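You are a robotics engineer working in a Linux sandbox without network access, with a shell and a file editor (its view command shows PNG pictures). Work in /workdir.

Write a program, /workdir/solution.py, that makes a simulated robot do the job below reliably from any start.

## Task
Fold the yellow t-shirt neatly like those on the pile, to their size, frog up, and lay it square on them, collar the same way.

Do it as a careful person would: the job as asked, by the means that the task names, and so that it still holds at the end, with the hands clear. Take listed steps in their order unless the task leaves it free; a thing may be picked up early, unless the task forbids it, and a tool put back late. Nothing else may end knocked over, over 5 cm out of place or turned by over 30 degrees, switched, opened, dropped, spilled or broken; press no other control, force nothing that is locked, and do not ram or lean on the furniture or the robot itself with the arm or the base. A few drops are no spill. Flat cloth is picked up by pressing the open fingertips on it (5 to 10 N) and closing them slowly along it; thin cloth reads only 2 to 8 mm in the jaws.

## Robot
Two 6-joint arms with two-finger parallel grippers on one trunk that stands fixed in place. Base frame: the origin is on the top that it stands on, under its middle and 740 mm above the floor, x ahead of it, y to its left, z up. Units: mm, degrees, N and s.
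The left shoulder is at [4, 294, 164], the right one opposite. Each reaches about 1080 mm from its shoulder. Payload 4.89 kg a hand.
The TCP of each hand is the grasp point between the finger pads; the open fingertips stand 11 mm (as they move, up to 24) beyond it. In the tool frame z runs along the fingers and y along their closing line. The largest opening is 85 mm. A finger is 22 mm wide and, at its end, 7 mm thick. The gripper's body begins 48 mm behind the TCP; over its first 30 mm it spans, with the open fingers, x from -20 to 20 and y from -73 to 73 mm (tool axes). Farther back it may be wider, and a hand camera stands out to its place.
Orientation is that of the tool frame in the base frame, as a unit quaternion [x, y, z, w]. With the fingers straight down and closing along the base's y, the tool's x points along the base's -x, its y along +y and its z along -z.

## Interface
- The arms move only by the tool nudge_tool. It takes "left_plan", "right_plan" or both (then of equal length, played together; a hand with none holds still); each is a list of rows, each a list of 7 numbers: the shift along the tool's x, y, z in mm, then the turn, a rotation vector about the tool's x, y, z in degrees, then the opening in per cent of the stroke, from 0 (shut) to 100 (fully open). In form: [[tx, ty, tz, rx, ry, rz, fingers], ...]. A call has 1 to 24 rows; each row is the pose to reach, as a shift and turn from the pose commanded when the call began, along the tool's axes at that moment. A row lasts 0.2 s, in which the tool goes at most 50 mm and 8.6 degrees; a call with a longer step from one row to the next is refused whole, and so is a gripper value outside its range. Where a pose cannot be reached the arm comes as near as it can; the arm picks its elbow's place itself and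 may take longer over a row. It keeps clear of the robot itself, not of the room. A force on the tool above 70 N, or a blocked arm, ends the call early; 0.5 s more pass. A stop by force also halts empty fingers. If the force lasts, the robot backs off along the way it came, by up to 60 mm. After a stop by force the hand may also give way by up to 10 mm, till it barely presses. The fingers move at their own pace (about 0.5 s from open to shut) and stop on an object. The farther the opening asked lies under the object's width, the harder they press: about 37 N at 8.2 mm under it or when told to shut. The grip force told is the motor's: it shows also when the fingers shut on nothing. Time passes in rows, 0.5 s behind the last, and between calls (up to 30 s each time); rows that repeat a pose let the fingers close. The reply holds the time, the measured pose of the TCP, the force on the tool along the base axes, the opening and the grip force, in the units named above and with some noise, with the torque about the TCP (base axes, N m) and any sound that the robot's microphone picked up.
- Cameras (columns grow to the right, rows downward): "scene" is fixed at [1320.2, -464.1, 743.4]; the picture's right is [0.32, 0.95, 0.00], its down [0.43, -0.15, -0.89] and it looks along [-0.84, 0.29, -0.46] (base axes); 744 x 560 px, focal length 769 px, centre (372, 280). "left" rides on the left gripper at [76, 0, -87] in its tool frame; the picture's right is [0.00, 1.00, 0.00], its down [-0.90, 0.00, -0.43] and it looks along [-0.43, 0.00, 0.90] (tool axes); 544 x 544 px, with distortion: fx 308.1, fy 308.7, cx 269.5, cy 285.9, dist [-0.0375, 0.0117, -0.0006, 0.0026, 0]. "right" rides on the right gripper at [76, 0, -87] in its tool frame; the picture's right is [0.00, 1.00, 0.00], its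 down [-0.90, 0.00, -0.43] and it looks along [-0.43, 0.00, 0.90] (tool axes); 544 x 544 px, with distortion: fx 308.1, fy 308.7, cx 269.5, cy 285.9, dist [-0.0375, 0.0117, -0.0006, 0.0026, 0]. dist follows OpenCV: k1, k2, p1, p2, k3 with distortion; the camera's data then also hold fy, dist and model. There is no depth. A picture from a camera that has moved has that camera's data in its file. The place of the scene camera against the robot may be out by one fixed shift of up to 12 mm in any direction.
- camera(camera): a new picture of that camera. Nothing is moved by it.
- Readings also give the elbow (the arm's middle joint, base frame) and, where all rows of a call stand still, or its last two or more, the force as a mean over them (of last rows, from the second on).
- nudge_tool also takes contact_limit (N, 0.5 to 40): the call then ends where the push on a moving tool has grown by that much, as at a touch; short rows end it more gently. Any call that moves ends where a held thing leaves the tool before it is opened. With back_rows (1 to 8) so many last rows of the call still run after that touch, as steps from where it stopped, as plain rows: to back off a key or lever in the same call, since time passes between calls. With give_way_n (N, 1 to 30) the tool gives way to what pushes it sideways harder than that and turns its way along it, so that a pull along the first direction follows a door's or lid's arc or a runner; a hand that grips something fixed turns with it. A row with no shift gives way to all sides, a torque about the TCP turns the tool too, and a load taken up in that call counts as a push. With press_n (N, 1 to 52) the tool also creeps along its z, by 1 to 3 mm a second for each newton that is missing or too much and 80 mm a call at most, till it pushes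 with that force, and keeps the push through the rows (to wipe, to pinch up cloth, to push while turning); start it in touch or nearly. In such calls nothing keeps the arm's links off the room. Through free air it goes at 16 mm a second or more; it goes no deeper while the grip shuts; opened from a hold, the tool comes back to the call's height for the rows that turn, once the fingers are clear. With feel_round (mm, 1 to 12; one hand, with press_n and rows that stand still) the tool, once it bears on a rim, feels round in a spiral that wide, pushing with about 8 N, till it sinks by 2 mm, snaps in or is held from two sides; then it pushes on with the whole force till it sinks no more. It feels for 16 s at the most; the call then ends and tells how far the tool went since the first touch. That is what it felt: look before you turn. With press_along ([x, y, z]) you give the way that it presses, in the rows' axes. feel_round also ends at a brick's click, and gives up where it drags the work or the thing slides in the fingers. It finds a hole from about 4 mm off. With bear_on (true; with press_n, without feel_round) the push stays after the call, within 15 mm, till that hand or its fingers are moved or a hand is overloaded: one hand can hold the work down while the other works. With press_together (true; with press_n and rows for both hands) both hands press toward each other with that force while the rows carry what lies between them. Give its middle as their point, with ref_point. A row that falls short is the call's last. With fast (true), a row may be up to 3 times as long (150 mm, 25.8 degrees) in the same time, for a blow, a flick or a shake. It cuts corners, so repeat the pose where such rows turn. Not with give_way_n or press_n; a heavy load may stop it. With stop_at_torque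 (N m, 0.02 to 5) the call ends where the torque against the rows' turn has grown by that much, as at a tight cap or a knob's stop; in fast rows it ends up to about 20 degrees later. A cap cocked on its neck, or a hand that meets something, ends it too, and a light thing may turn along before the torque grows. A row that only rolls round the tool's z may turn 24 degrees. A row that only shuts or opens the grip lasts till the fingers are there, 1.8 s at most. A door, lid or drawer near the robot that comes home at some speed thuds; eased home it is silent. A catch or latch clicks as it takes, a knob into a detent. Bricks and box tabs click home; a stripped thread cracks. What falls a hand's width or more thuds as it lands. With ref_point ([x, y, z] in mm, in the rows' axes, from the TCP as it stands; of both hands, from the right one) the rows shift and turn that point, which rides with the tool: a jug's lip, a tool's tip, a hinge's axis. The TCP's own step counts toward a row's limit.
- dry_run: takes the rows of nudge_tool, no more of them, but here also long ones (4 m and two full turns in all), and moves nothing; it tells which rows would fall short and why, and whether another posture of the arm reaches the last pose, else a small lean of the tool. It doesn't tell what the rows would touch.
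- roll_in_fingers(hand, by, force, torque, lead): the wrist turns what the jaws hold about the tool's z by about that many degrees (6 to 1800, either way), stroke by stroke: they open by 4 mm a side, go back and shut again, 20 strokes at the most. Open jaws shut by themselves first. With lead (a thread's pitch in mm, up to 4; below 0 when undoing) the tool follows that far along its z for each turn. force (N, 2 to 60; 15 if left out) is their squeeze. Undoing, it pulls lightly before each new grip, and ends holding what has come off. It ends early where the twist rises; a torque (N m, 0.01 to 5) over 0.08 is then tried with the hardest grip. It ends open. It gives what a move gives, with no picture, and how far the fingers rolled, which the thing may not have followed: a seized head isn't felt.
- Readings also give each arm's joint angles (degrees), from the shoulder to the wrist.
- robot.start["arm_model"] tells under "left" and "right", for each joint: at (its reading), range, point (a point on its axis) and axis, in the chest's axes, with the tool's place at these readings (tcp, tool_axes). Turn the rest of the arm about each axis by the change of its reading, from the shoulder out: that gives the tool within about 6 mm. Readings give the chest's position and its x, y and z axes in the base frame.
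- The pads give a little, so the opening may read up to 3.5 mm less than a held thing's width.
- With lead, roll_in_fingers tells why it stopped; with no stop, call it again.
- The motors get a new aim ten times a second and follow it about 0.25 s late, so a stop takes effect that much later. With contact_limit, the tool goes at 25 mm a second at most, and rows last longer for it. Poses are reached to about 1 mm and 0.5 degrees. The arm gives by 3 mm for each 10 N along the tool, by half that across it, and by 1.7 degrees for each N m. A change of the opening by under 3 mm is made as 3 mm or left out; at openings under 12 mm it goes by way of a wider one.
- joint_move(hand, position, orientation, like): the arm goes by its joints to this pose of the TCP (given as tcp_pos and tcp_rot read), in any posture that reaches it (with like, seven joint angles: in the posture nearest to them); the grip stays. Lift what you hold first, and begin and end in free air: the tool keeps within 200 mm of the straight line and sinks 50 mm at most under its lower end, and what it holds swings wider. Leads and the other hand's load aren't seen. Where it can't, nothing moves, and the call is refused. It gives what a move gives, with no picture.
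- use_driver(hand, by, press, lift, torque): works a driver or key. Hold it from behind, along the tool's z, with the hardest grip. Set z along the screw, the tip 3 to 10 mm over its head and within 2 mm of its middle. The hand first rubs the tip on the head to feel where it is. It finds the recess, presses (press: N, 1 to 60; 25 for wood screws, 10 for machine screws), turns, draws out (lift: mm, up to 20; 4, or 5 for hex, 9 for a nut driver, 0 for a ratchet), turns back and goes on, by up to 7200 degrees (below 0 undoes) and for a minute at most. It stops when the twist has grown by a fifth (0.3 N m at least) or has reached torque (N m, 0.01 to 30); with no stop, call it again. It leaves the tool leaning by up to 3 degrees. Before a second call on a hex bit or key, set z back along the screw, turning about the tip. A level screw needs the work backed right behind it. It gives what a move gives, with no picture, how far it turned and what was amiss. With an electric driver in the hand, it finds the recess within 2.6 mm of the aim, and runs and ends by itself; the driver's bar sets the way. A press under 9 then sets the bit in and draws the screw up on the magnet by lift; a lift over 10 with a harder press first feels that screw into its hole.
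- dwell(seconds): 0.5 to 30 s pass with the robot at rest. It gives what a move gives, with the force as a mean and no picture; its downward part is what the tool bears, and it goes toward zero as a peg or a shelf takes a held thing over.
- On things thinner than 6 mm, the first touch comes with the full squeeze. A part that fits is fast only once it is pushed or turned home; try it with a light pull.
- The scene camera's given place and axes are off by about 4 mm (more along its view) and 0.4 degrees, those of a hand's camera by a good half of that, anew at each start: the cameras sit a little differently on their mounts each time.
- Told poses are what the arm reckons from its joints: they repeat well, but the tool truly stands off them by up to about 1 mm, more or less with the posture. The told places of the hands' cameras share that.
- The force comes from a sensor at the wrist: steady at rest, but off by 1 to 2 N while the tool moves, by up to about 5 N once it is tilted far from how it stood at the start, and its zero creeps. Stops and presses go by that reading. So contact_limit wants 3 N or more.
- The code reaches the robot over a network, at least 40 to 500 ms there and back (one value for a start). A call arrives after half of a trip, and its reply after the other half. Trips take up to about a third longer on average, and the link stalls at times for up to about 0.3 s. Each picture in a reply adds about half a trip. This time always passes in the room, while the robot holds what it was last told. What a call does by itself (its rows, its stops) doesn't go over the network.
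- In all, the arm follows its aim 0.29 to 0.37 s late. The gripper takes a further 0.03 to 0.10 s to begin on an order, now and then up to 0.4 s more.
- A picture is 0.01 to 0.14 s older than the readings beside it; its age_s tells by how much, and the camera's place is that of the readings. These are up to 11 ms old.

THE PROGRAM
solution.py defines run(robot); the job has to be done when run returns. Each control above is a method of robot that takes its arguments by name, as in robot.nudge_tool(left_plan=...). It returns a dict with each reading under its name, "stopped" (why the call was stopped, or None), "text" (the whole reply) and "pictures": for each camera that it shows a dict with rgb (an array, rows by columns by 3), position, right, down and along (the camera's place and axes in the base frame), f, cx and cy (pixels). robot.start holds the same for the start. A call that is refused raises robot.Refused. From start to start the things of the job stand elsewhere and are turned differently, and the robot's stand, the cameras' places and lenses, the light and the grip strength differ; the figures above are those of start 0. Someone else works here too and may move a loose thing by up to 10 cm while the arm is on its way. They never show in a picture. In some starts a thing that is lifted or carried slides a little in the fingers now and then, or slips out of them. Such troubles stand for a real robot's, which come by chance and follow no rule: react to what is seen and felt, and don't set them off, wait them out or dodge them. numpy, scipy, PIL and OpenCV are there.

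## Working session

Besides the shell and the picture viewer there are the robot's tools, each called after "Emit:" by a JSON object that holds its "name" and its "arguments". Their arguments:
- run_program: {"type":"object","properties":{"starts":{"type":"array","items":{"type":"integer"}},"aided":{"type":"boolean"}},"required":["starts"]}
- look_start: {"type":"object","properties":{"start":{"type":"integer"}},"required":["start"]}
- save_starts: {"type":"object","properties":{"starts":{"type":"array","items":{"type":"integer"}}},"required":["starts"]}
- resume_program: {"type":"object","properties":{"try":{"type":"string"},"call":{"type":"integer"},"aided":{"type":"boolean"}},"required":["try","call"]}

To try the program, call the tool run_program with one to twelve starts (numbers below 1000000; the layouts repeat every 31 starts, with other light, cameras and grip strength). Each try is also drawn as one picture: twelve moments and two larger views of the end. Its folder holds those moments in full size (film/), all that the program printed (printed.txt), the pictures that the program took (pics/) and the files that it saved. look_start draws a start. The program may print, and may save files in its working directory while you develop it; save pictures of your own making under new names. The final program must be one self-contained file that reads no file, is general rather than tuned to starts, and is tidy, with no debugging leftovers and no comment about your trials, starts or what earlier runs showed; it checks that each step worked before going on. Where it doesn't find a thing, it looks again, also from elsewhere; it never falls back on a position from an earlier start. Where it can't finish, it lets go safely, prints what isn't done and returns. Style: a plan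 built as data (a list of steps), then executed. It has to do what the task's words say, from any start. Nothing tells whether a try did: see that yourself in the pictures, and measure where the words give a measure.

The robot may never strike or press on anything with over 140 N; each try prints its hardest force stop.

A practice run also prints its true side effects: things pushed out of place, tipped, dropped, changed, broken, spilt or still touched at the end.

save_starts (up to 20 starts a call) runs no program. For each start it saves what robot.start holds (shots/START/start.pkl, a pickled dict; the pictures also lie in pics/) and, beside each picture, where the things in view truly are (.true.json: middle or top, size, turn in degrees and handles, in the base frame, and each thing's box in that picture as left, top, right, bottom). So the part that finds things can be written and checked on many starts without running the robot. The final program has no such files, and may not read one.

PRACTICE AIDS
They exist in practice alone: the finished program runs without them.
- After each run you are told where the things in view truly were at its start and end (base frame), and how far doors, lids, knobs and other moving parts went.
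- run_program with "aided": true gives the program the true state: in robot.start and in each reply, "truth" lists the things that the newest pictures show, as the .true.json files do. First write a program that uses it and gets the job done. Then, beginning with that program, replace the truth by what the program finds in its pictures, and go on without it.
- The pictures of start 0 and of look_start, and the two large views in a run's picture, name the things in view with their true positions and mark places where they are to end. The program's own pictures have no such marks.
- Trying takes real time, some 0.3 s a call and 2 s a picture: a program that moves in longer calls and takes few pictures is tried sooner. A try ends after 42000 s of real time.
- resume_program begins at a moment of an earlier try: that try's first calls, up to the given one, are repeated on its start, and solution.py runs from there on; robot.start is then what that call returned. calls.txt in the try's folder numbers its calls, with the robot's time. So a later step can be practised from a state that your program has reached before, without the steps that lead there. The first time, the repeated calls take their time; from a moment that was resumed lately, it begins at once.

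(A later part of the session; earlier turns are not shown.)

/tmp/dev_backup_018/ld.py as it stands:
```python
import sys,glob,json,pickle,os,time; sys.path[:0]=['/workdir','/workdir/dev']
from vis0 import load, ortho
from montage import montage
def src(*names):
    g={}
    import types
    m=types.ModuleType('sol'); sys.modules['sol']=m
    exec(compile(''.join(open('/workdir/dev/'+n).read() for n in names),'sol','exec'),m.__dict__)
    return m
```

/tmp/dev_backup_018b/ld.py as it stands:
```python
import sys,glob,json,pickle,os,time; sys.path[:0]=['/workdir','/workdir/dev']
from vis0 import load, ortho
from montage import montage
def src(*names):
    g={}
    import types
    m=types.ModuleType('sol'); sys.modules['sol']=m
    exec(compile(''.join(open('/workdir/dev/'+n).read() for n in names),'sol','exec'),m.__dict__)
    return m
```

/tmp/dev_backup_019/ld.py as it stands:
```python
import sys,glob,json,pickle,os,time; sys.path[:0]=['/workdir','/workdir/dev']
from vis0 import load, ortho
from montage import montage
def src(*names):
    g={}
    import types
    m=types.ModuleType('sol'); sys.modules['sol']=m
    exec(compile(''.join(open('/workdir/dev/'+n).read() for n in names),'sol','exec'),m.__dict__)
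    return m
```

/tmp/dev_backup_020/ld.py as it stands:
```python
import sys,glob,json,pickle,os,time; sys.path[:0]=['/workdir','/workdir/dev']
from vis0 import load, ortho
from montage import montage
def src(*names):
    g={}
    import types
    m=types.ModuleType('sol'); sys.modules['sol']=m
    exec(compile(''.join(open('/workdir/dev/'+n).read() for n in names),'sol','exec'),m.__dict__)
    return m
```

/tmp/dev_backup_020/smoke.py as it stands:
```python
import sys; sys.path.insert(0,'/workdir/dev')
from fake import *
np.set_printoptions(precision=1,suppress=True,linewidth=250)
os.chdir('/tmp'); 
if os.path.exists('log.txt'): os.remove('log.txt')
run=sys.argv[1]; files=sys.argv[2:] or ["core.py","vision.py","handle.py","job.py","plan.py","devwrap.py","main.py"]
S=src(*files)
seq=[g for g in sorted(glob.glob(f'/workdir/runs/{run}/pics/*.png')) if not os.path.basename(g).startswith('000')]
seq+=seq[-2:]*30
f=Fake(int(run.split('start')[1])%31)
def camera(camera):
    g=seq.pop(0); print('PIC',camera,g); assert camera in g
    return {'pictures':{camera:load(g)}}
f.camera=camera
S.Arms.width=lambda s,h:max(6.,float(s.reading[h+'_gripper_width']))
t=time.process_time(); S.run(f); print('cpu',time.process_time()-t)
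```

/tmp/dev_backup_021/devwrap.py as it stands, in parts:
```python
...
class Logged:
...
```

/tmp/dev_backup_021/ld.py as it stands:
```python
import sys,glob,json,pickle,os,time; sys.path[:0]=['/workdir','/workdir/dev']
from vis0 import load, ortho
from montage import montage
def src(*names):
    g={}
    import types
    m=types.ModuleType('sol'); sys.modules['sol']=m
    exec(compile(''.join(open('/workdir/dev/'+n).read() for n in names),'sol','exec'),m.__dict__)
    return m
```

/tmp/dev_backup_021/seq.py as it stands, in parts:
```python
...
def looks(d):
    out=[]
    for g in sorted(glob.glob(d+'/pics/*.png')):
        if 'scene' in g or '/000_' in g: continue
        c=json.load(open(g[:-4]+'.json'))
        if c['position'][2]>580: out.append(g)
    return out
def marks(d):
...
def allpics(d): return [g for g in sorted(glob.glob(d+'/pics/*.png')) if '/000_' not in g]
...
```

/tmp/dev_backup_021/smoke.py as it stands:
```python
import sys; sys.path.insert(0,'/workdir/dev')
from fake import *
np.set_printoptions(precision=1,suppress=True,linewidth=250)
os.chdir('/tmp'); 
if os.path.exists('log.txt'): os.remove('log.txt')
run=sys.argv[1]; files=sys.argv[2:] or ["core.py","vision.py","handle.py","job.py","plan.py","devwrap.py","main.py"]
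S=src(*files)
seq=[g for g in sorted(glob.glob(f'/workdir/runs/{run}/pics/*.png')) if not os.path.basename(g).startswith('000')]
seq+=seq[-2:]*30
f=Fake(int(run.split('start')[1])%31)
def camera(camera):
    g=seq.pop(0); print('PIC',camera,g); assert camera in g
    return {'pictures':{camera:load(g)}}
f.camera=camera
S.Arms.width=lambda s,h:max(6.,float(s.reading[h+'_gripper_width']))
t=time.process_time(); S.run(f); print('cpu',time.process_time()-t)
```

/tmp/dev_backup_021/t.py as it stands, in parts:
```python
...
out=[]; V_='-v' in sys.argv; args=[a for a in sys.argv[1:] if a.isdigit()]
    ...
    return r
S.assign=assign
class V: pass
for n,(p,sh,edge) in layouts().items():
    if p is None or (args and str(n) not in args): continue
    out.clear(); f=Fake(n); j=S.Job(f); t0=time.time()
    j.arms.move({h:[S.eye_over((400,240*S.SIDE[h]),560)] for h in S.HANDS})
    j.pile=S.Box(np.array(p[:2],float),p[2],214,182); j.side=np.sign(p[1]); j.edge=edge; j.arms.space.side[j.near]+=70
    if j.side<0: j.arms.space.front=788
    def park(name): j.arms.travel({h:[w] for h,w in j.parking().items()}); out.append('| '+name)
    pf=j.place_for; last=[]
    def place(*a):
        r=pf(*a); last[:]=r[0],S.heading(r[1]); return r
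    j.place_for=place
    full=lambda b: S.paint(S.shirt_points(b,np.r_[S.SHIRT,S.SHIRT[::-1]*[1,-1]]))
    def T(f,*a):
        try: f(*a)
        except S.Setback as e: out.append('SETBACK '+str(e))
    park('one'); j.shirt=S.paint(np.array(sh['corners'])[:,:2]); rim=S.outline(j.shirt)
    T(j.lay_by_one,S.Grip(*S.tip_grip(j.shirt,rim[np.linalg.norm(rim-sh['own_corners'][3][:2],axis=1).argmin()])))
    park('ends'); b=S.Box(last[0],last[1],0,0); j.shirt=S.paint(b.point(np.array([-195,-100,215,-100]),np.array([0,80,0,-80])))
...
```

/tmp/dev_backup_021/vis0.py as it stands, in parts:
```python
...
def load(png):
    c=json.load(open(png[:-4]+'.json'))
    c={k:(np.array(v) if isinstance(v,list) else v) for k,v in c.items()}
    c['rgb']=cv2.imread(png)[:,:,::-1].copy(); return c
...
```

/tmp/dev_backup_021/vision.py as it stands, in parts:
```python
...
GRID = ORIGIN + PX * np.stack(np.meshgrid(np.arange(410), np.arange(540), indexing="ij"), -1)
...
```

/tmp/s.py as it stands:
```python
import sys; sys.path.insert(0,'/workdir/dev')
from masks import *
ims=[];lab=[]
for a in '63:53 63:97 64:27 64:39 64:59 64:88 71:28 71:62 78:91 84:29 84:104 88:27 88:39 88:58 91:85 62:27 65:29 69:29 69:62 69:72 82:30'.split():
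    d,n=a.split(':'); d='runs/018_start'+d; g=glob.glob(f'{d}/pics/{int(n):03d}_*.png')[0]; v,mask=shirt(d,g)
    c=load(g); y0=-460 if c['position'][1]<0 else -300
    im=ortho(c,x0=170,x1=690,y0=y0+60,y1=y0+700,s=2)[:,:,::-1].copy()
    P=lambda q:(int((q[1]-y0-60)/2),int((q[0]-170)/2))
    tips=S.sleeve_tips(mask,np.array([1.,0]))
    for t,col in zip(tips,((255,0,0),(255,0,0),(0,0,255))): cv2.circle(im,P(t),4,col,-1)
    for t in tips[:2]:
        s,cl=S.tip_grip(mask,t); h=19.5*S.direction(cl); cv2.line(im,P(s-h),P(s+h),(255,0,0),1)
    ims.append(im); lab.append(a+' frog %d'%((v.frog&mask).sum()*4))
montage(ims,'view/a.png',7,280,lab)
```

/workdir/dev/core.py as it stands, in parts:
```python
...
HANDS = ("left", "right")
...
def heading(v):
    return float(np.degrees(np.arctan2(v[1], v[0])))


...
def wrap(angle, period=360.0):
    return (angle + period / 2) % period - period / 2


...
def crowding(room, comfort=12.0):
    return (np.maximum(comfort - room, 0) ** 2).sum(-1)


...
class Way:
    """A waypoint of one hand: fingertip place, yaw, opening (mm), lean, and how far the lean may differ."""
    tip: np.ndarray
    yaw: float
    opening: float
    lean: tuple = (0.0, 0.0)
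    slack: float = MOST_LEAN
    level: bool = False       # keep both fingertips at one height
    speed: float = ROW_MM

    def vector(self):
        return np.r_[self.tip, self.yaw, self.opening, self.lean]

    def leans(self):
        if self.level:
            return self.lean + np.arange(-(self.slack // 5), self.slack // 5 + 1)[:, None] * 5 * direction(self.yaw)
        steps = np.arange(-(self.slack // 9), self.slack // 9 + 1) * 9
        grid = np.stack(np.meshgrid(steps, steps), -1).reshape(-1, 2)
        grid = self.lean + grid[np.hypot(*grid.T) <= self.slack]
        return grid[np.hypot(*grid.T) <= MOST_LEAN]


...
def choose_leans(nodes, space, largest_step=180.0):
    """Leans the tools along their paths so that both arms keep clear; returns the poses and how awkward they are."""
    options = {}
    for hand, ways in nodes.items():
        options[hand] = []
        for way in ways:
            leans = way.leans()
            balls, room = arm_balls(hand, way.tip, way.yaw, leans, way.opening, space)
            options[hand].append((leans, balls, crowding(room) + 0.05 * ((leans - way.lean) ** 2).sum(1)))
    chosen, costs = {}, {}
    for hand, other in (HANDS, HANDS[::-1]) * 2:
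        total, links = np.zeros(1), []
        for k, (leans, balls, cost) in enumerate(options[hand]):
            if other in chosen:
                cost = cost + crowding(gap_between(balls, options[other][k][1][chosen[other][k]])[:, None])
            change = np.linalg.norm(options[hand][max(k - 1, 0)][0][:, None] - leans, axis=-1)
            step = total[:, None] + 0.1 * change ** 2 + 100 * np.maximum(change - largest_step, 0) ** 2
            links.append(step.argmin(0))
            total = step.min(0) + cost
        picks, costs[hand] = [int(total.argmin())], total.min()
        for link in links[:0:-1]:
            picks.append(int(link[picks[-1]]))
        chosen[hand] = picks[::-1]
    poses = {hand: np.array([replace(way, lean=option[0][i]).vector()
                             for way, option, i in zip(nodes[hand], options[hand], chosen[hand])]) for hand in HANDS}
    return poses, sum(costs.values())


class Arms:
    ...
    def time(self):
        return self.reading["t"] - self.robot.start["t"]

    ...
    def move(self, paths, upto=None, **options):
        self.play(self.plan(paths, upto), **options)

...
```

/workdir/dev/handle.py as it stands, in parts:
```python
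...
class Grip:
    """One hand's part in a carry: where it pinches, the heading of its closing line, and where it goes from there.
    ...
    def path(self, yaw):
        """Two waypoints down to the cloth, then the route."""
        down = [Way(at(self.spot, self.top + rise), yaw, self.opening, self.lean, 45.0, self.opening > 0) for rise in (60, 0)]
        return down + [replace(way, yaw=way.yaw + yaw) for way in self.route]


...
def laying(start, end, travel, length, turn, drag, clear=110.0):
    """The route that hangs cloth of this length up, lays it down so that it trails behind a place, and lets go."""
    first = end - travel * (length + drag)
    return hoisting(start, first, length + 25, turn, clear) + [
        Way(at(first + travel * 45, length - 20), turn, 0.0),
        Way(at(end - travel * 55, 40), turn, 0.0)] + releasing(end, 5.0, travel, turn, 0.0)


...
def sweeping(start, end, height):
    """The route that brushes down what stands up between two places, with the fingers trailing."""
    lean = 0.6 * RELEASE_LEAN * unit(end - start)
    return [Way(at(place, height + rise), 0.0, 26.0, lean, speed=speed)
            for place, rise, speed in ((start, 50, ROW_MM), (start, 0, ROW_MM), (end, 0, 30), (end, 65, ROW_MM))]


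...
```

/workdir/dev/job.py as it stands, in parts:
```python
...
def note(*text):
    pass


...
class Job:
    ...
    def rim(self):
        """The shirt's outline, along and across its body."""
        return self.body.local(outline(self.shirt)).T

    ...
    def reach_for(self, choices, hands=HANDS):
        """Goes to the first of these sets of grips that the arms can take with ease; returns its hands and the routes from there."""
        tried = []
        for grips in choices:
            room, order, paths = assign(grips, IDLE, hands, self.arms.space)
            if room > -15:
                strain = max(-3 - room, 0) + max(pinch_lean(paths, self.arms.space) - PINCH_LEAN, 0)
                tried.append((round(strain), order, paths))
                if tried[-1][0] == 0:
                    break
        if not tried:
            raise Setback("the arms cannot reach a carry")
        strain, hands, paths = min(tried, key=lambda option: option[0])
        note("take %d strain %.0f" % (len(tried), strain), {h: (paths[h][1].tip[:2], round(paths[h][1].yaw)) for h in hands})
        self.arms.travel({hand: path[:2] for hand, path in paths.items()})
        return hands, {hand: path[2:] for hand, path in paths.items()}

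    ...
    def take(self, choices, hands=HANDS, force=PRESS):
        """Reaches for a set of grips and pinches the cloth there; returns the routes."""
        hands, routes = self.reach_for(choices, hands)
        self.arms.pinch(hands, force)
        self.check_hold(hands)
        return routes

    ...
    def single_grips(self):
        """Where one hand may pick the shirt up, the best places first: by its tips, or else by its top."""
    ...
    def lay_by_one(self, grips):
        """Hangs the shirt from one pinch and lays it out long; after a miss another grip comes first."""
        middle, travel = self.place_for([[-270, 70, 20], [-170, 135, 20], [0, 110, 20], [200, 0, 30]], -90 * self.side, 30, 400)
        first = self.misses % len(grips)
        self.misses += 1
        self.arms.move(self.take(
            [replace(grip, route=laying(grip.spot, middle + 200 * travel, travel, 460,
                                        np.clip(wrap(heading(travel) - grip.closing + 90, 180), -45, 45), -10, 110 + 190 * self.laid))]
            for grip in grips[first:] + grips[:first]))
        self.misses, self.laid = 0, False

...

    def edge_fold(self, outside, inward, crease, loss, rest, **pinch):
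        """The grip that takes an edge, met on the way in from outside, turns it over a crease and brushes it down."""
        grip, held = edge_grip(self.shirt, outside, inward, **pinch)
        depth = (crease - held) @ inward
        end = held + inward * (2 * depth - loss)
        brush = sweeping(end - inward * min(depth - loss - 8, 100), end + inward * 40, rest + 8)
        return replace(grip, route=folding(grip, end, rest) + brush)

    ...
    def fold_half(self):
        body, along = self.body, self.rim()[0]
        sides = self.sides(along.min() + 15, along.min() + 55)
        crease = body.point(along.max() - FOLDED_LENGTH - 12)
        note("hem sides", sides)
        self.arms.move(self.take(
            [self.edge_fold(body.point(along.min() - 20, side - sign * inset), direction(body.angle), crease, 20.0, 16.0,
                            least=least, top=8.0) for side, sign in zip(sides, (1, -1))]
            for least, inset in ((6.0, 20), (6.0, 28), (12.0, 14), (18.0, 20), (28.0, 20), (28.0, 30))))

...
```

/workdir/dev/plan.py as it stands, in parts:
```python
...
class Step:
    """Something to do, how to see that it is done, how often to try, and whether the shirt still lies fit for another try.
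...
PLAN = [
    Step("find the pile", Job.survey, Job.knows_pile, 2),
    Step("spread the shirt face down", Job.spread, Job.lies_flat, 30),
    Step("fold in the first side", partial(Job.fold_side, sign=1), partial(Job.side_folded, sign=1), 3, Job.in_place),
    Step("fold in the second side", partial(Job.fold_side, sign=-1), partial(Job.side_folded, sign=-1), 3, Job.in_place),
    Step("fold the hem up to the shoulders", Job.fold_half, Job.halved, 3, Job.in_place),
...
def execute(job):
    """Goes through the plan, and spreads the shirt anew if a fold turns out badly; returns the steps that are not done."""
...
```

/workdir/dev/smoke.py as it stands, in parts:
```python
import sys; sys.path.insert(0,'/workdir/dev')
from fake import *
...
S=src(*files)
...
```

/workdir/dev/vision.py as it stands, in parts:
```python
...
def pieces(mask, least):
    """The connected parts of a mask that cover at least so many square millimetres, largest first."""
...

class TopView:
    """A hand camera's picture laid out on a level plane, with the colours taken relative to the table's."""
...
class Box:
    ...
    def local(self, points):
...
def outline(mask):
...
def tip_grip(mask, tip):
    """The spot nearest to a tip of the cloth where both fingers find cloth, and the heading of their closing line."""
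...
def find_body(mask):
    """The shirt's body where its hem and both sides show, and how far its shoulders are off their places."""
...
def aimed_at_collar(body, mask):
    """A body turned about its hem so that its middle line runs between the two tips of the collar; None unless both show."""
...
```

```bash
cd /workdir && python3 - <<'EOF'
def sub(path, a, b):
    s=open(path).read(); assert s.count(a)==1,(path,a,s.count(a)); open(path,'w').write(s.replace(a,b))
C,V,H,J,P=['dev/%s.py'%n for n in 'core vision handle job plan'.split()]
sub(J,'def edge_fold(self, outside, inward, crease, loss, rest, **pinch):','def edge_fold(self, outside, inward, crease, loss, rest, brushed=120.0, **pinch):')
sub(J,'sweeping(end - inward * min(depth - loss - 8, 100), end + inward * 40, rest + 8)','sweeping(end - inward * min(depth - loss - 8, brushed), end + inward * 42, 1.2 * rest + 6.5)')
sub(J,'crease, 20.0, 16.0,\n','crease, 20.0, 16.0, 55.0,\n')
sub(P,'Job.lies_flat, 30)','Job.lies_flat, 30, lambda job: job.misses < 7)')
EOF
cat > dev/collar.py <<'EOF'
import sys,re; sys.path.insert(0,'/workdir/dev')
from ld import *
import numpy as np, cv2, seq, onpile
S=onpile.S
for d in sorted(sum((glob.glob(p) for p in sys.argv[1:]),[])):
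    if not os.path.exists(d+'/log.txt'): continue
    L=seq.looks(d); M=seq.marks(d)
    txt=open(d+'/log.txt').read(); T=[json.loads(x) if x.strip() else None for x in re.findall(r'#\d+ pic \w+(.*)',txt)]; T=dict(zip(seq.allpics(d),T))
    G=[g for g in L if 'first side' in M.get(g,dict(t=''))['t']]
    if not G: continue
    g=G[0]; v=S.TopView(load(g),4.); m=S.pieces(v.cloth,4000); tr=T.get(g)
    if not tr: continue
    m=min(m,key=lambda p:np.linalg.norm(S.GRID[p].mean(0)-tr['centre'][:2]))
    b,off=S.find_body(m)
    if b is None: print(d,'nobody'); continue
    a=S.aimed_at_collar(b,m); rim=S.outline(m); along,aside=b.local(rim).T
    l,r=(rim[np.where((s*aside>15)&(s*aside<90),along+0.1*s*aside,0).argmax()] for s in (1,-1))
    print(d,'off %.1f len %.0f w %.0f'%(off,b.length,b.width),'NO' if a is None else 'ok %.1f'%S.wrap(a.angle-b.angle),b.local(l).round(),b.local(r).round(),g[-14:])
EOF
python3 dev/collar.py 'runs/018*' 'runs/019*' 'runs/020*'
```

```text
runs/018_start62 off 3.2 len 432 w 309 ok -0.4 [213.  52.] [215. -58.] /048_right.png
runs/018_start65 off 3.4 len 432 w 311 ok 0.6 [213.  57.] [214. -47.] /051_right.png
runs/018_start69 off 3.7 len 431 w 289 ok 0.2 [212.  52.] [211. -50.] /092_right.png
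runs/018_start75 off 7.4 len 425 w 313 ok 1.9 [215.  64.] [204. -35.] /038_right.png
runs/018_start82 off 9.3 len 425 w 310 NO [209.  65.] [195. -15.] /054_right.png
runs/019_start100 off 5.8 len 432 w 303 ok 0.4 [213.  58.] [209. -52.] /062_right.png
runs/019_start109 off 2.5 len 423 w 303 ok -0.9 [211.  46.] [210. -60.] s/054_left.png
runs/019_start115 off 4.6 len 437 w 316 ok -0.8 [219.  47.] [218. -59.] s/063_left.png
runs/019_start93 off 3.5 len 434 w 310 ok 0.6 [215.  58.] [217. -50.] /053_right.png
runs/019_start96 off 8.0 len 425 w 313 NO [215.  46.] [199. -30.] /038_right.png
runs/019_start98 off 2.8 len 424 w 305 ok 0.3 [209.  55.] [212. -51.] /053_right.png
runs/019_start99 off 3.4 len 431 w 310 ok 0.4 [211.  58.] [213. -52.] /086_right.png
runs/020_start124 off 4.4 len 433 w 313 ok -0.8 [217.  48.] [211. -60.] /091_right.png
runs/020_start127 off 2.9 len 434 w 302 ok -0.5 [214.  51.] [214. -57.] /062_right.png
runs/020_start128 off 3.7 len 438 w 316 ok 0.5 [218.  55.] [218. -47.] /061_right.png
runs/020_start130 off 4.2 len 433 w 316 ok -0.4 [216.  50.] [220. -56.] /047_right.png
runs/020_start131 off 4.9 len 428 w 307 ok -2.6 [223.  34.] [213. -73.] /077_right.png
runs/020_start136 off 5.4 len 434 w 310 ok 1.1 [214.  58.] [213. -42.] s/073_left.png
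runs/020_start140 off 3.3 len 432 w 310 ok 0.2 [213.  54.] [214. -51.] s/089_left.png
runs/020_start146 off 9.4 len 422 w 308 NO [198.  71.] [183. -83.] s/062_left.png
```

```bash
cd /workdir && python3 - <<'EOF'
s=open('dev/t.py').read()
s=s.replace("T(j.lay_by_one,S.Grip(*S.tip_grip(j.shirt,rim[np.linalg.norm(rim-sh['own_corners'][3][:2],axis=1).argmin()])))","T(j.lay_by_one,j.single_grips())")
s=s.replace("S.assign=assign","""S.assign=assign
opl=S.pinch_lean
def pl(*a):
    r=opl(*a)
    if r>10: out.append('L%.0f'%r)
    return r
S.pinch_lean=pl
orf=S.Job.reach_for
def rf(*a):
    r=orf(*a)
    if len(r[0])==1: out.append('near' if r[0][0]==a[0].near else 'FAR')
    return r
S.Job.reach_for=rf""")
open('dev/t.py','w').write(s)
EOF
(python3 dev/t.py 0 1 2 3 4 5 6 7 8 9 10 11 12 13 14 15 > /tmp/t1.txt 2>&1 & python3 dev/t.py 16 17 18 19 20 21 22 23 24 25 26 27 28 29 30 > /tmp/t2.txt 2>&1; wait); cat /tmp/t1.txt /tmp/t2.txt
```

```text
0 [307 285 214] 643 t=229 | one r12 FAR | ends r16 | sleeves r10 ROOM -2 {} {'left': array([145., 195., 360., 105.]), 'right': array([ 155., -215.,  360.,   94.])} ->0 | hem r9 ->-0 | SIDES [430. -10.] -0 r9 |  r15 | half r18 | pile r10 | uncurl r11 r11 | drag r12 r12 | drag r10 r10 | drag r12 r12 | off r12 FAR | 
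1 [ 163 -189    1] 700 t=224 | one r11 FAR | ends r9 | sleeves r14 ->-175 | hem r16 ->175 | SIDES [400.  51.] 175 r9 |  r15 | half r10 | pile r-17 r-15 r-17 r-13 ROOM -5 {} {'left': array([ 315., -120.,  122.,  -89.]), 'right': array([ 316., -252.,  122.,   91.])} | uncurl r15 r15 | drag r17 r17 | drag r7 r7 | drag r6 r6 | off r10 L20 FAR | 
3 [342. 301. 160.] 643 t=222 | one r13 FAR | ends r10 | sleeves r9 ->0 | hem r9 ->-0 | SIDES [425. -30.] -0 r9 |  r15 | half r18 | pile r-11 L20 r-26 r6 | uncurl r10 r10 ROOM -6 {'most': 21} {'left': array([413., 301., 396.,   0.]), 'right': array([ 491., -150.,  541.,    0.])} | drag r11 r11 | drag r13 r13 | drag r12 r12 | off r13 FAR | 
4 [309. 293. 162.] 643 t=228 | one r11 FAR | ends r16 | sleeves r11 ->0 | hem r11 ->-0 | SIDES [420.   0.] -0 r9 |  r14 | half r18 | pile r-20 r-5 r-1 ROOM -7 {} {'left': array([ 196.,  399.,  122., -108.]), 'right': array([155., 273., 122.,  72.])} | uncurl r10 r10 | drag r10 r10 | drag r13 r13 | drag r12 r12 | off r11 FAR | 
5 [372. 277. 175.] 600 t=217 | one r8 FAR | ends r7 | sleeves r10 ->-10 | hem r9 ->-10 | SIDES [390. -32.] -10 r11 |  r15 | half r14 | pile r12 | uncurl r21 r21 | drag r14 r14 | drag r14 r14 | drag r14 r14 | off r8 FAR | 
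6 [284 313 202] 643 t=226 | one r10 FAR | ends r15 | sleeves r11 ->0 | hem r11 ->-0 | SIDES [420.  -0.] -0 r14 |  r12 | half r18 | pile r-2 ROOM -2 {} {'left': array([113., 315., 122., -68.]), 'right': array([162., 193., 122., 112.])} | uncurl r8 r8 | drag r13 r13 | drag r11 r11 | drag r12 r12 | off r19 FAR | 
7 [212. 213. 155.] 545 t=226 | one r12 FAR | ends r12 | sleeves r10 ->0 | hem r8 L20 ->-0 | SIDES [345. -80.] -0 r9 |  r10 L25 r11 FAR | half r10 | pile r-9 r-15 r2 | uncurl r8 r8 | drag r8 r8 | drag r12 r12 | drag r11 r11 | off r10 L20 FAR | 
8 [374. 317. 198.] 643 t=223 | one r9 FAR | ends r15 | sleeves r13 ->0 | hem r11 ->-0 | SIDES [420. -20.] -0 r14 |  r15 | half r18 | pile r12 | uncurl r13 r13 | drag r13 r13 | drag r14 r14 | drag r11 r11 | off r9 FAR | 
9 [462. 187. 180.] 643 t=216 | one r7 FAR | ends r12 | sleeves r8 ->-10 | hem r11 L15 ->-10 | SIDES [ 435. -162.] -10 r6 |  r10 L35 r10 near | half r9 | pile r17 | uncurl r24 r24 | drag r14 r14 | drag r14 r14 | drag r14 r14 | off r7 FAR | 
10 [424. 325. 199.] 643 t=224 | one r18 FAR | ends r12 | sleeves r10 ->0 | hem r10 ->-0 | SIDES [430. -20.] -0 r19 |  r15 | half r18 | pile r9 | uncurl r11 r11 | drag r13 r13 | drag r12 r12 | drag r12 r12 | off r19 FAR | 
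11 [403. 326. 196.] 643 t=219 | one r13 FAR | ends r9 | sleeves r14 ->0 | hem r10 ->-0 | SIDES [420. -20.] -0 r9 |  r15 | half r18 | pile r10 | uncurl r13 r13 | drag r13 r13 | drag r13 r13 | drag r10 r10 | off r20 FAR | 
12 [ 313. -224.   24.] 700 t=222 | one r11 FAR | ends r10 | sleeves r11 ->170 | hem r14 ->170 | SIDES [380. 112.] 170 r9 |  r14 | half r7 | pile r-3 L15 ROOM -3 {} {'left': array([ 430., -100.,  122.,  -66.]), 'right': array([ 482., -221.,  122.,  114.])} | uncurl r12 r12 | drag r12 r12 | drag r13 r13 | drag r9 r9 | off r11 FAR | 
13 [428. 215. 212.] 643 t=223 | one r14 FAR | ends r10 | sleeves r10 ->-5 | hem r12 ->-5 | SIDES [ 430. -101.] -5 r13 |  r15 | half r13 | pile r14 | uncurl r13 r13 | drag r11 r11 | drag r11 r11 | drag r13 r13 | off r14 FAR | 
14 [403. 187. 174.] 643 t=218 | one r7 FAR | ends r10 | sleeves r7 ->-5 | hem r11 ->-5 | SIDES [ 435. -121.] -5 r4 |  r10 | half r13 | pile r17 | uncurl r17 r17 | drag r14 r14 | drag r14 r14 | drag r14 r14 | off r7 FAR | 
15 [ 285. -206.   27.] 700 t=225 | one r12 FAR | ends r8 | sleeves r9 ->170 | hem r25 ->170 | SIDES [375. 142.] 170 r9 |  r15 | half r10 | pile r-1 L25 r-2 L25 r-1 L25 r2 L25 ROOM -1 {} {'left': array([395., -76., 122., -63.]), 'right': array([ 454., -194.,  122.,  117.])} | uncurl r12 r12 | drag r12 r12 | drag r13 r13 | drag r11 r11 | off r12 FAR | 
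16 [ 216. -214.  -23.] 700 t=232 | one r15 FAR | ends r20 | sleeves r16 ->-165 | hem r9 ->-175 | SIDES [425.  39.] -175 r22 |  r15 | half r17 | pile r-2 ROOM -2 {} {'left': array([ 385., -214.,  122., -113.]), 'right': array([ 335., -336.,  122.,   67.])} | uncurl r11 r11 | drag r13 r13 | drag r5 r10 near r7 FAR | drag r1 r16 FAR r10 FAR | off r12 L15 FAR | 
18 [415. 320. 193.] 643 t=222 | one r11 FAR | ends r10 | sleeves r13 ->0 | hem r9 ->-0 | SIDES [420. -30.] -0 r17 |  r15 | half r18 | pile r10 | uncurl r10 r10 | drag r13 r13 | drag r12 r12 | drag r10 r10 | off r11 FAR | 
19 [380. 233. 160.] 643 t=219 | one r10 FAR | ends r11 | sleeves r9 ->0 | hem r8 ->-0 | SIDES [420. -90.] -0 r11 |  r15 | half r8 | pile r14 | uncurl r12 r12 | drag r13 r13 | drag r13 r13 | drag r12 r12 | off r10 FAR | 
20 [268. 255. 196.] 545 t=235 | one r10 FAR | ends r8 | sleeves r7 ->0 | hem r11 ->-0 | SIDES [345. -40.] -0 r9 |  r9 | half r12 | pile r5 | uncurl r10 r10 | drag r16 r16 | drag r13 r13 | drag r14 r14 | off r10 FAR | 
21 [ 286 -324  -31] 700 t=231 | one r19 FAR | ends r17 | sleeves r12 ->180 | hem r11 ->180 | SIDES [405.  40.] 180 r9 |  r15 | half r18 | pile r-2 ROOM -2 {} {'left': array([ 455., -349.,  122., -121.]), 'right': array([ 387., -462.,  122.,   59.])} | uncurl r1 r33 FAR r14 FAR | drag r-5 r50 FAR r8 FAR | drag r4 r20 FAR r10 FAR | drag r5 r18 FAR r8 FAR | off r29 FAR | 
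22 [ 323 -313  -31] 700 t=235 | one r10 FAR | ends r15 | sleeves r22 ->175 | hem r10 ->180 | SIDES [410.  70.] 180 r9 |  r12 | half r9 | pile r2 | uncurl r14 r14 | drag r2 r51 FAR r17 FAR | drag r10 r10 | drag r12 r12 | off r10 FAR | 
23 [294. 189. 184.] 643 t=217 | one r11 FAR | ends r14 | sleeves r8 ->0 | hem r12 ->-0 | SIDES [435. -90.] -0 r9 |  r15 | half r9 | pile r9 | uncurl r13 r13 | drag r14 r14 | drag r14 r14 | drag r14 r14 | off r9 FAR | 
24 [ 254 -268    8] 700 t=223 | one r23 FAR | ends r10 | sleeves r15 ->175 | hem r13 ->-170 | SIDES [425.  18.] -170 r21 |  r15 | half r13 | pile r0 ROOM -0 {} {'left': array([ 399., -181.,  122.,  -82.]), 'right': array([ 419., -311.,  122.,   98.])} | uncurl r18 r18 | drag r10 r10 | drag r4 r7 FAR r15 FAR | drag r7 r7 | off r16 FAR | 
25 [398. 250. 175.] 643 t=216 | one r3 FAR | ends r10 | sleeves r11 ->-5 | hem r11 ->-5 | SIDES [435. -61.] -5 r9 |  r15 | half r17 | pile r17 | uncurl r22 r22 | drag r14 r14 | drag r14 r14 | drag r14 r14 | off r3 FAR | 
26 [330. 169. 203.] 545 t=229 | one r12 FAR | ends r13 | sleeves r9 ->-10 | hem r9 L30 r5 L30 r9 L30 ->-10 | SIDES [ 330. -132.] -10 r13 |  r-20 r5 L15 FAR | half r4 | pile r7 | uncurl r17 r17 | drag r12 r12 | drag r12 r12 | drag r11 r11 | off r10 near | 
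27 [417. 209. 167.] 700 t=217 | one r10 FAR | ends r18 | sleeves r11 ->-5 | hem r10 ->-5 | SIDES [ 440. -111.] -5 r15 |  r12 | half r12 | pile r17 | uncurl r10 r10 | drag r13 r13 | drag r13 r13 | drag r13 r13 | off r10 FAR | 
28 [435. 227. 163.] 700 t=227 | one r9 FAR | ends r14 | sleeves r10 ->90 | hem r10 ->-5 | SIDES [455. -91.] -5 r9 |  r12 | half r13 | pile r17 | uncurl r11 r11 | drag r13 r13 | drag r13 r13 | drag r12 r12 | off r9 FAR | 
29 [ 281. -239.   -3.] 700 t=222 | one r20 FAR | ends r16 | sleeves r10 ->175 | hem r13 ->175 | SIDES [400. 121.] 175 r9 |  r12 | half r8 | pile r1 L15 | uncurl r13 r13 | drag r14 r14 | drag r9 r9 | drag r12 r12 | off r10 FAR | 
```

```bash
cd /workdir && python3 - <<'EOF'
def sub(path, a, b):
    s=open(path).read(); assert s.count(a)==1,(path,a,s.count(a)); open(path,'w').write(s.replace(a,b))
C,V,H,J,P=['dev/%s.py'%n for n in 'core vision handle job plan'.split()]
sub(C,'''            options[hand].append((leans, balls, crowding(room) + 0.05 * ((leans - way.lean) ** 2).sum(1)))
''','''            extra = np.linalg.norm(leans - way.lean, axis=1)
            options[hand].append((leans, balls, crowding(room) + 0.05 * extra ** 2 + way.level * np.maximum(extra - 14, 0) ** 2))
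''')
sub(C,'# keep both fingertips at one height','# for a pinch: keep both fingertips at one height, and lean little')
sub(J,'if room > -15:','if room > -22:')
sub(J,'''        first = self.misses % len(grips)
''','''        first, hands = self.misses % len(grips), HANDS if self.laid or self.misses else [self.near]
''')
sub(J,'''        self.arms.move(self.take(
            [replace(grip, route=laying(grip.spot, middle + 200 * travel, travel, 460,
                                        np.clip(wrap(heading(travel) - grip.closing + 90, 180), -45, 45), -10, 110 + 190 * self.laid))]
            for grip in grips[first:] + grips[:first]))
''','''
        def laid_out(grip):
            turn = np.clip(wrap(heading(travel) - grip.closing + 90, 180), -45, 45)
            return [replace(grip, route=laying(grip.spot, middle + 200 * travel, travel, 460, turn, -10, 300 if self.laid else 110))]

        self.arms.move(self.take(map(laid_out, grips[first:] + grips[:first]), hands))
''')
EOF
(python3 dev/t.py -v 1 7 9 15 > /tmp/t1.txt 2>&1 & python3 dev/t.py -v 26 20 3 4 > /tmp/t2.txt 2>&1; wait); cat /tmp/t1.txt /tmp/t2.txt
```

```text
1 [ 163 -189    1] 700 t=226 | one r10 near | ends r9 | sleeves r14 ->-175 | hem r16 ->175 | SIDES [400.  51.] 175 r9 |  r15 | half r10 | pile r-17 
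     l:mast 39 @11/20 [  31. -126.  242.  -89.    0.    0.    0.]
     r:self -12 @11/20 [  36. -257.  242.   91.    0.   36.    0.]
     gap 11 balls 18,18 @15 [ 206. -122.   57.  -89.    0.    0.    0.] [ 210. -254.   57.   91.    0.   18.    0.]
 r-15 
     l:mast 44 @11/20 [  38. -125.  242.  -89.    0.    0.    0.]
     r:self -11 @11/20 [  43. -257.  242.   91.    0.   36.    0.]
     gap 11 balls 18,18 @15 [ 213. -122.   57.  -89.    0.    0.    0.] [ 217. -254.   57.   91.    0.   18.    0.]
 r-17 
     l:mast 39 @11/19 [  31. -126.  242.  -89.    0.    0.    0.]
     r:self -12 @11/19 [  36. -257.  242.   91.    0.   36.    0.]
     gap 11 balls 18,18 @15 [ 206. -122.   57.  -89.    0.    0.    0.] [ 210. -254.   57.   91.    0.   18.    0.]
 r-3 
     l:span 49 @1/19 [236. 132.   6. -95.  69.  -6.   1.]
     r:wallE -2 @11/19 [  50. -257.  242.   91.    0.   54.   18.]
     gap 11 balls 18,18 @14 [ 179. -123.  120.  -89.    0.    0.    0.] [ 183. -254.  120.   91.    0.   18.    0.]
 ROOM -3 {} {'left': array([ 313., -121.,  122.,  -89.]), 'right': array([ 317., -252.,  122.,   91.])}
     l:mast 50 @31/60 [  45. -125.  242.  -89.    0.    0.    0.]
     r:wallE -2 @32/60 [  52. -257.  234.   91.    0.   54.   24.]
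     gap 11 balls 18,18 @45 [ 188. -123.  106.  -89.    0.    0.    0.] [ 193. -254.  106.   91.    0.   18.    0.]
 | uncurl r15 r15 | drag r17 r17 | drag r7 r7 | drag r6 r6 | off r7 near | 
7 [212. 213. 155.] 545 t=227 | one r10 near | ends r12 | sleeves r10 ->0 | hem r6 L15 ->-0 | SIDES [345. -80.] -0 r9 |  r-1 
     l:table 15 @5/15 [434. -64.  12.   0.   0.   0.  49.]
     r:self -1 @1/15 [ 162. -207.    5.    0.   32.   20.   -5.]
     gap 24 balls 10,19 @0 [ 434. -293.   65.    0.   32.    5.   -5.] [ 162. -207.   65.    0.   32.   20.   -5.]
 L20 ROOM -1 {'most': 21} {'left': array([ 434., -293.,    5.,    0.]), 'right': array([ 162., -207.,    5.,    0.])}
     l:wallE 40 @2/17 [360. 157. 329.   0.  74.  10.  -1.]
     r:self -1 @16/17 [ 162. -207.    5.    0.   32.   20.   -5.]
     gap 5 balls 17,18 @11 [ 416. -182.  131.    0.   43.    2.   -4.] [ 227. -196.  159.    0.   43.    6.   -9.]
 | half r10 | pile r-9 
     l:self -9 @17/19 [ 100.  338.   54. -115.   34.   45.  -45.]
     r:mast 20 @17/19 [ 45. 218.  54.  65.  34.  27. -36.]
     gap 3 balls 1,15 @17 [ 100.  338.   54. -115.   34.   45.  -45.] [ 45. 218.  54.  65.  34.  27. -36.]
 r-15 
     l:self -15 @17/19 [  94.  341.   54. -115.   34.   27.  -54.]
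     r:mast -7 @18/19 [ 35. 223. 122.  65.  34. -36. -18.]
     gap -3 balls 1,15 @18 [  90.  343.  122. -115.   34.    9.  -63.] [ 35. 223. 122.  65.  34. -36. -18.]
 r2 | uncurl r8 r8 | drag r8 r8 | drag r12 r12 | drag r11 r11 | off r10 near | 
9 [462. 187. 180.] 643 t=215 | one r10 near | ends r12 | sleeves r8 ->-10 | hem r11 L15 ->-10 | SIDES [ 435. -162.] -10 r6 |  r1 L30 r10 near | half r9 | pile r17 | uncurl r24 r24 | drag r14 r14 | drag r14 r14 | drag r14 r14 | off r7 FAR | 
15 [ 285. -206.   27.] 700 t=225 | one r10 near | ends r8 | sleeves r9 ->170 | hem r25 ->170 | SIDES [375. 142.] 170 r9 |  r15 | half r10 | pile r-1 
     l:span 3 @1/20 [ 220.  236.    6. -100.   69.   -9.  -14.]
     r:wallE 11 @7/20 [287. -53. 249.  92.   0.   9.  -9.]
     gap 6 balls 18,18 @1 [ 220.  236.    6. -100.   69.   -9.  -14.] [196. 107.   6.  80.  69.  -9. -14.]
 L15 ROOM -1 {} {'left': array([395., -76., 122., -63.]), 'right': array([ 454., -194.,  122.,  117.])}
     l:span 25 @0/55 [ 227.  235.   27. -100.    0.   -4.  -11.]
     r:wallE 2 @17/55 [275. -96. 251.  96.   0.   9. -15.]
     gap 10 balls 19,10 @35 [ 200. -175.  178.  -63.    0.    0.    0.] [ 259. -293.  178.  117.    0.   18.    0.]
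 | uncurl r12 r12 | drag r12 r12 | drag r13 r13 | drag r11 r11 | off r12 FAR | 
3 [342. 301. 160.] 643 t=222 | one r10 near | ends r10 | sleeves r9 ->0 | hem r9 ->-0 | SIDES [425. -30.] -0 r9 |  r15 | half r18 | pile r-11 
     l:wallE 18 @13/19 [ 357.  366.  121. -110.    0.    0.    0.]
     r:roll 12 @15/19 [ 264.  259.   57. -110.   34.   18.  -27.]
     gap -11 balls 1,16 @17 [ 220.  416.   54. -110.   34.   18.   -9.] [ 175.  292.   54. -110.   34.   54.  -27.]
 L15 r-26 
     l:wallE 13 @17/19 [ 213.  418.   54. -110.   34.   27.   -9.]
     r:reach 37 @18/19 [164. 295. 122.  70.  34.  63.   9.]
     gap -26 balls 1,20 @18 [ 210.  419.  122. -110.   34.   18.  -18.] [164. 295. 122.  70.  34.  63.   9.]
 r6 | uncurl r10 r10 ROOM -6 {'most': 21} {'left': array([413., 301., 396.,   0.]), 'right': array([ 491., -150.,  541.,    0.])}
     l:self 19 @0/34 [221. 285. 137.  67.   4.   4.   0.]
     r:reach 13 @33/34 [ 491. -150.  541.    0.   85.   12.    0.]
     gap 6 balls 16,17 @0 [221. 285. 137.  67.   4.   4.   0.] [253. 397. 124.  70.   0.  50. -14.]
 | drag r11 r11 | drag r13 r13 | drag r12 r12 | off r13 FAR | 
4 [309. 293. 162.] 643 t=228 | one r9 near | ends r16 | sleeves r11 ->0 | hem r11 ->-0 | SIDES [420.   0.] -0 r9 |  r14 | half r18 | pile r-20 
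     l:self 7 @17/19 [ 183.  403.   54. -108.   34.   36.  -18.]
     r:table 36 @17/19 [142. 278.  54.  72.  34.  63.  -9.]
     gap -20 balls 1,20 @18 [ 179.  405.  122. -108.   34.    9.  -27.] [138. 279. 122.  72.  34.  63.  -9.]
 r-5 
     l:self -3 @17/19 [ 176.  406.   54. -108.   34.   27.  -54.]
     r:mast -5 @18/19 [132. 281. 122.  72.  34.  -9. -63.]
     gap -4 balls 12,18 @18 [ 172.  407.  122. -108.   34.    9.  -63.] [132. 281. 122.  72.  34.  -9. -63.]
 r-1 
     l:span 12 @14/18 [ 282.  371.   57. -108.    0.    0.    0.]
     r:table 45 @16/18 [159. 272.  54.  72.  34.  54. -18.]
     gap -1 balls 1,20 @17 [ 196.  399.  122. -108.   34.    0.  -27.] [155. 273. 122.  72.  34.  54. -18.]
 ROOM -7 {} {'left': array([ 196.,  399.,  122., -108.]), 'right': array([155., 273., 122.,  72.])}
     l:self 10 @49/52 [ 198.  398.   85. -108.   34.    6.  -21.]
     r:table 36 @47/52 [159. 272.  54.  72.  34.  63.  -9.]
     gap -7 balls 1,20 @49 [ 198.  398.   85. -108.   34.    6.  -21.] [158. 273.  85.  72.  34.  60. -12.]
 | uncurl r10 r10 | drag r10 r10 | drag r13 r13 | drag r12 r12 | off r11 FAR | 
20 [268. 255. 196.] 545 t=234 | one r10 near | ends r8 | sleeves r7 ->0 | hem r11 ->-0 | SIDES [345. -40.] -0 r9 |  r9 | half r12 | pile r5 | uncurl r10 r10 | drag r16 r16 | drag r13 r13 | drag r14 r14 | off r10 FAR | 
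26 [330. 169. 203.] 545 t=229 | one r10 near | ends r13 | sleeves r9 ->-10 | hem r9 L30 r5 L30 r9 L30 ->-10 | SIDES [ 330. -132.] -10 r13 |  r-23 
     l:table 15 @5/15 [ 421. -131.   12.  -10.    0.   10.   48.]
     r:self -23 @0/15 [ 125. -226.   65.  170.   32.   19.   -8.]
     gap 1 balls 10,19 @1 [ 381. -359.    5.  -10.   32.    4.   -6.] [ 125. -226.    5.  170.   32.   24.   -9.]
 r5 L15 FAR | half r4 | pile r7 | uncurl r17 r17 | drag r12 r12 | drag r12 r12 | drag r11 r11 | off r10 near | 
```

```bash
cd /workdir && cat > dev/main.py <<'EOF'
class Enough(Exception): pass
LAST_START=440.
PLAN.append(Step("DEV SUCCESS", lambda j: None, lambda j: False))
_carry=carry_out
def carry_out(job,step):
    if step.name.startswith('DEV'):
        note('SUCCESS',job.arms.time()); print('success',round(job.arms.time())); return False
    r=_carry(job,step)
    if not r: note('FAILED',step.name,job.arms.time()); print('failed',step.name,round(job.arms.time()))
    return r
def limited(act):
    def f(job):
        if job.arms.time()>470: raise Enough
        act(job)
    return f
for st in PLAN[:-2]: st.act=limited(st.act)
def run(robot):
    note('wall',time.time())
    try: execute(Job(Logged(robot)))
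    except Enough: pass
    note('wall',time.time())
EOF
cat dev/plan.py | sed -n 18,70p; python3 dev/smoke.py 020_start128 2>&1 | tail -50; grep -v '^ ' /tmp/log.txt | cut -c1-200 | grep -v '^#' | head -80
```

```text
PLAN = [
    Step("find the pile", Job.survey, Job.knows_pile, 2),
    Step("spread the shirt face down", Job.spread, Job.lies_flat, 30, lambda job: job.misses < 7),
    Step("fold in the first side", partial(Job.fold_side, sign=1), partial(Job.side_folded, sign=1), 3, Job.in_place),
    Step("fold in the second side", partial(Job.fold_side, sign=-1), partial(Job.side_folded, sign=-1), 3, Job.in_place),
    Step("fold the hem up to the shoulders", Job.fold_half, Job.halved, 3, Job.in_place),
    Step("turn the shirt over onto the pile", Job.lay_on_pile, Job.on_pile, 3, lambda job: not job.laid and job.halved()),
    Step("smooth and square it on the pile", Job.smooth, Job.lies_neat, 5, Job.worth_stroking, at_need=True),
]
START_OVER_AT = 1
LAST_START, TIME_LIMIT = 520.0, 750.0       # seconds


def carry_out(job, step):
    """Tries a step until a fresh look shows it done."""
    if step.at_need and step.done(job):
        return True
    for _ in range(step.tries):
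        note("STEP", step.name)
        try:
            step.act(job)
        except Setback as setback:
            note("setback", setback)
            job.let_go()
        job.look()
        if step.done(job):
            return True
        if job.arms.time() > TIME_LIMIT or not step.fit_to_retry(job):
            break
    return False


def execute(job):
    """Goes through the plan, and spreads the shirt anew if a fold turns out badly; returns the steps that are not done."""
    index = 0
    try:
        while index < len(PLAN):
            if carry_out(job, PLAN[index]):
                index += 1
            elif index > START_OVER_AT and job.arms.time() < LAST_START:
                index = START_OVER_AT
            else:
                break
    except Setback as setback:
        print("Stopped: %s." % setback)
        job.let_go()
    return PLAN[index:]


def run(robot):
    left = execute(Job(robot))
    print("Not done: %s." % "; ".join(step.name for step in left) if left else "The shirt lies folded on the pile.")
PIC left /workdir/runs/020_start128/pics/002_left.png
PIC right /workdir/runs/020_start128/pics/003_right.png
PIC left /workdir/runs/020_start128/pics/006_left.png
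PIC right /workdir/runs/020_start128/pics/007_right.png
PIC left /workdir/runs/020_start128/pics/018_left.png
PIC right /workdir/runs/020_start128/pics/019_right.png
PIC left /workdir/runs/020_start128/pics/034_left.png
PIC right /workdir/runs/020_start128/pics/035_right.png
PIC left /workdir/runs/020_start128/pics/046_left.png
PIC right /workdir/runs/020_start128/pics/047_right.png
PIC left /workdir/runs/020_start128/pics/060_left.png
PIC right /workdir/runs/020_start128/pics/061_right.png
PIC left /workdir/runs/020_start128/pics/070_left.png
PIC right /workdir/runs/020_start128/pics/071_right.png
PIC left /workdir/runs/020_start128/pics/081_left.png
PIC right /workdir/runs/020_start128/pics/082_right.png
PIC left /workdir/runs/020_start128/pics/091_left.png
PIC right /workdir/runs/020_start128/pics/092_right.png
PIC left /workdir/runs/020_start128/pics/103_left.png
PIC right /workdir/runs/020_start128/pics/104_right.png
success 155
PIC left /workdir/runs/020_start128/pics/109_left.png
PIC right /workdir/runs/020_start128/pics/110_right.png
PIC right /workdir/runs/020_start128/pics/115_left.png
Traceback (most recent call last):
  File "/workdir/dev/smoke.py", line 16, in <module>
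    t=time.process_time(); S.run(f); print('cpu',time.process_time()-t)
                           ~~~~~^^^
  File "sol", line 1406, in run
  File "sol", line 1347, in execute
  File "sol", line 1395, in carry_out
  File "sol", line 1334, in carry_out
  File "sol", line 886, in look
  File "sol", line 374, in picture
  File "sol", line 1384, in camera
  File "/workdir/dev/smoke.py", line 12, in camera
    g=seq.pop(0); print('PIC',camera,g); assert camera in g
                                                ^^^^^^^^^^^
AssertionError
wall 1798498305.6223223
STEP find the pile
pile Box(middle=array([312.4, 292.8]), angle=161.9670651722096, length=214.0, width=182.0) edge 643.0 Space(side={'left': 550.0, 'right': 620.0}, front=2000.0)
STEP spread the shirt face down
MOVE one
place [380. -90.] -85.0
take 1 strain 0 {'right': (array([360.1,  23.5]), -68)}
STEP spread the shirt face down
body None off inf hem None ends (array([ 418., -320.]), array([288.,  38.])) face up True
MOVE ends
place [430.  -0.] 0.0
take 1 strain 0 {'right': (array([ 407.9, -307.4]), -58), 'left': (array([291.1,  22.3]), -79)}
span 346.980420373462 gained 79.01989398666808
STEP spread the shirt face down
body None off inf hem None ends (array([ 252., -280.]), array([438., 144.])) face up True
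MOVE sleeves
place [410.  -0.] 0.0
take 1 strain 0 {'right': (array([ 264.3, -261.1]), 48), 'left': (array([429.3, 123.8]), 67)}
span 416.13668537996455 gained 9.86367555574003
STEP spread the shirt face down
body Box(middle=array([439.4, -27.8]), angle=np.float64(5.741374562349769), length=np.float64(334.0368443517056), width=np.float64(316.80634468699844)) off 10 hem (array([266., 104.]), array([ 296., -
MOVE hem
place [410.  -0.] 0.0
take 1 strain 0 {'left': (array([280.7,  93.6]), -35), 'right': (array([ 306.9, -181.6]), 53)}
flat? Box(middle=array([418.4,   2.4]), angle=np.float64(0.09653970377598471), length=np.float64(438.4733722227479), width=np.float64(314.65135560646786)) off 3.9 sleeves -207.37318146878297 198.57789
STEP fold in the first side
take 1 strain 0 {'right': (array([229.7, 125.9]), 1), 'left': (array([513.7, 178.1]), 1)}
profile 1 [-5. -5. -4. -4. -2. -2. -0.  1.  1.  3.  3.  2.  2. -0.  2.  1.  1.  1.  1.  1.]
STEP fold in the second side
take 1 strain 0 {'right': (array([ 227.9, -129.1]), 1), 'left': (array([ 493.7, -173.1]), 1)}
profile -1 [-3. -3. -6. -6. -4. -4. -1.  1.  1.  1. -0. -0.  0.  0. -2. -1. -1. -1. -1. -1.]
STEP fold the hem up to the shoulders
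hem sides (np.float64(71.6425173254715), np.float64(-87.30177435746401))
take 1 strain 0 {'left': (array([215.6,  53.9]), -89), 'right': (array([219.9, -65. ]), 91)}
halved -27.821682034613232 205.01570616600767 [-5. -6. -8. -8. -8. -8. -7. -7. -7. -7. -0. -0. -0.  0. -2. -1. -1. -3. -3. -4.]
STEP turn the shirt over onto the pile
packet -27.821682034613232 205.01570616600767 -3.0341427535379353 155.33738820062098 56.0
take 3 strain 0 {'left': (array([574.2,  69.3]), -89), 'right': (array([576.7, -62.7]), 91)}
on pile [ 1.2 -2.4] 0.7091333703953353 3.3235026543405013 6020.0
on pile [ 1.2 -2.4] 0.7091333703953353 3.3235026543405013 6020.0
rough 0.025 0.030
offsets [-1.  3. -5.]
SUCCESS 155.39999999999998
STEP spread the shirt face down
MOVE one
place [380. -90.] -85.0
take 1 strain 0 {'left': (array([311.4, 253.9]), -45)}
```

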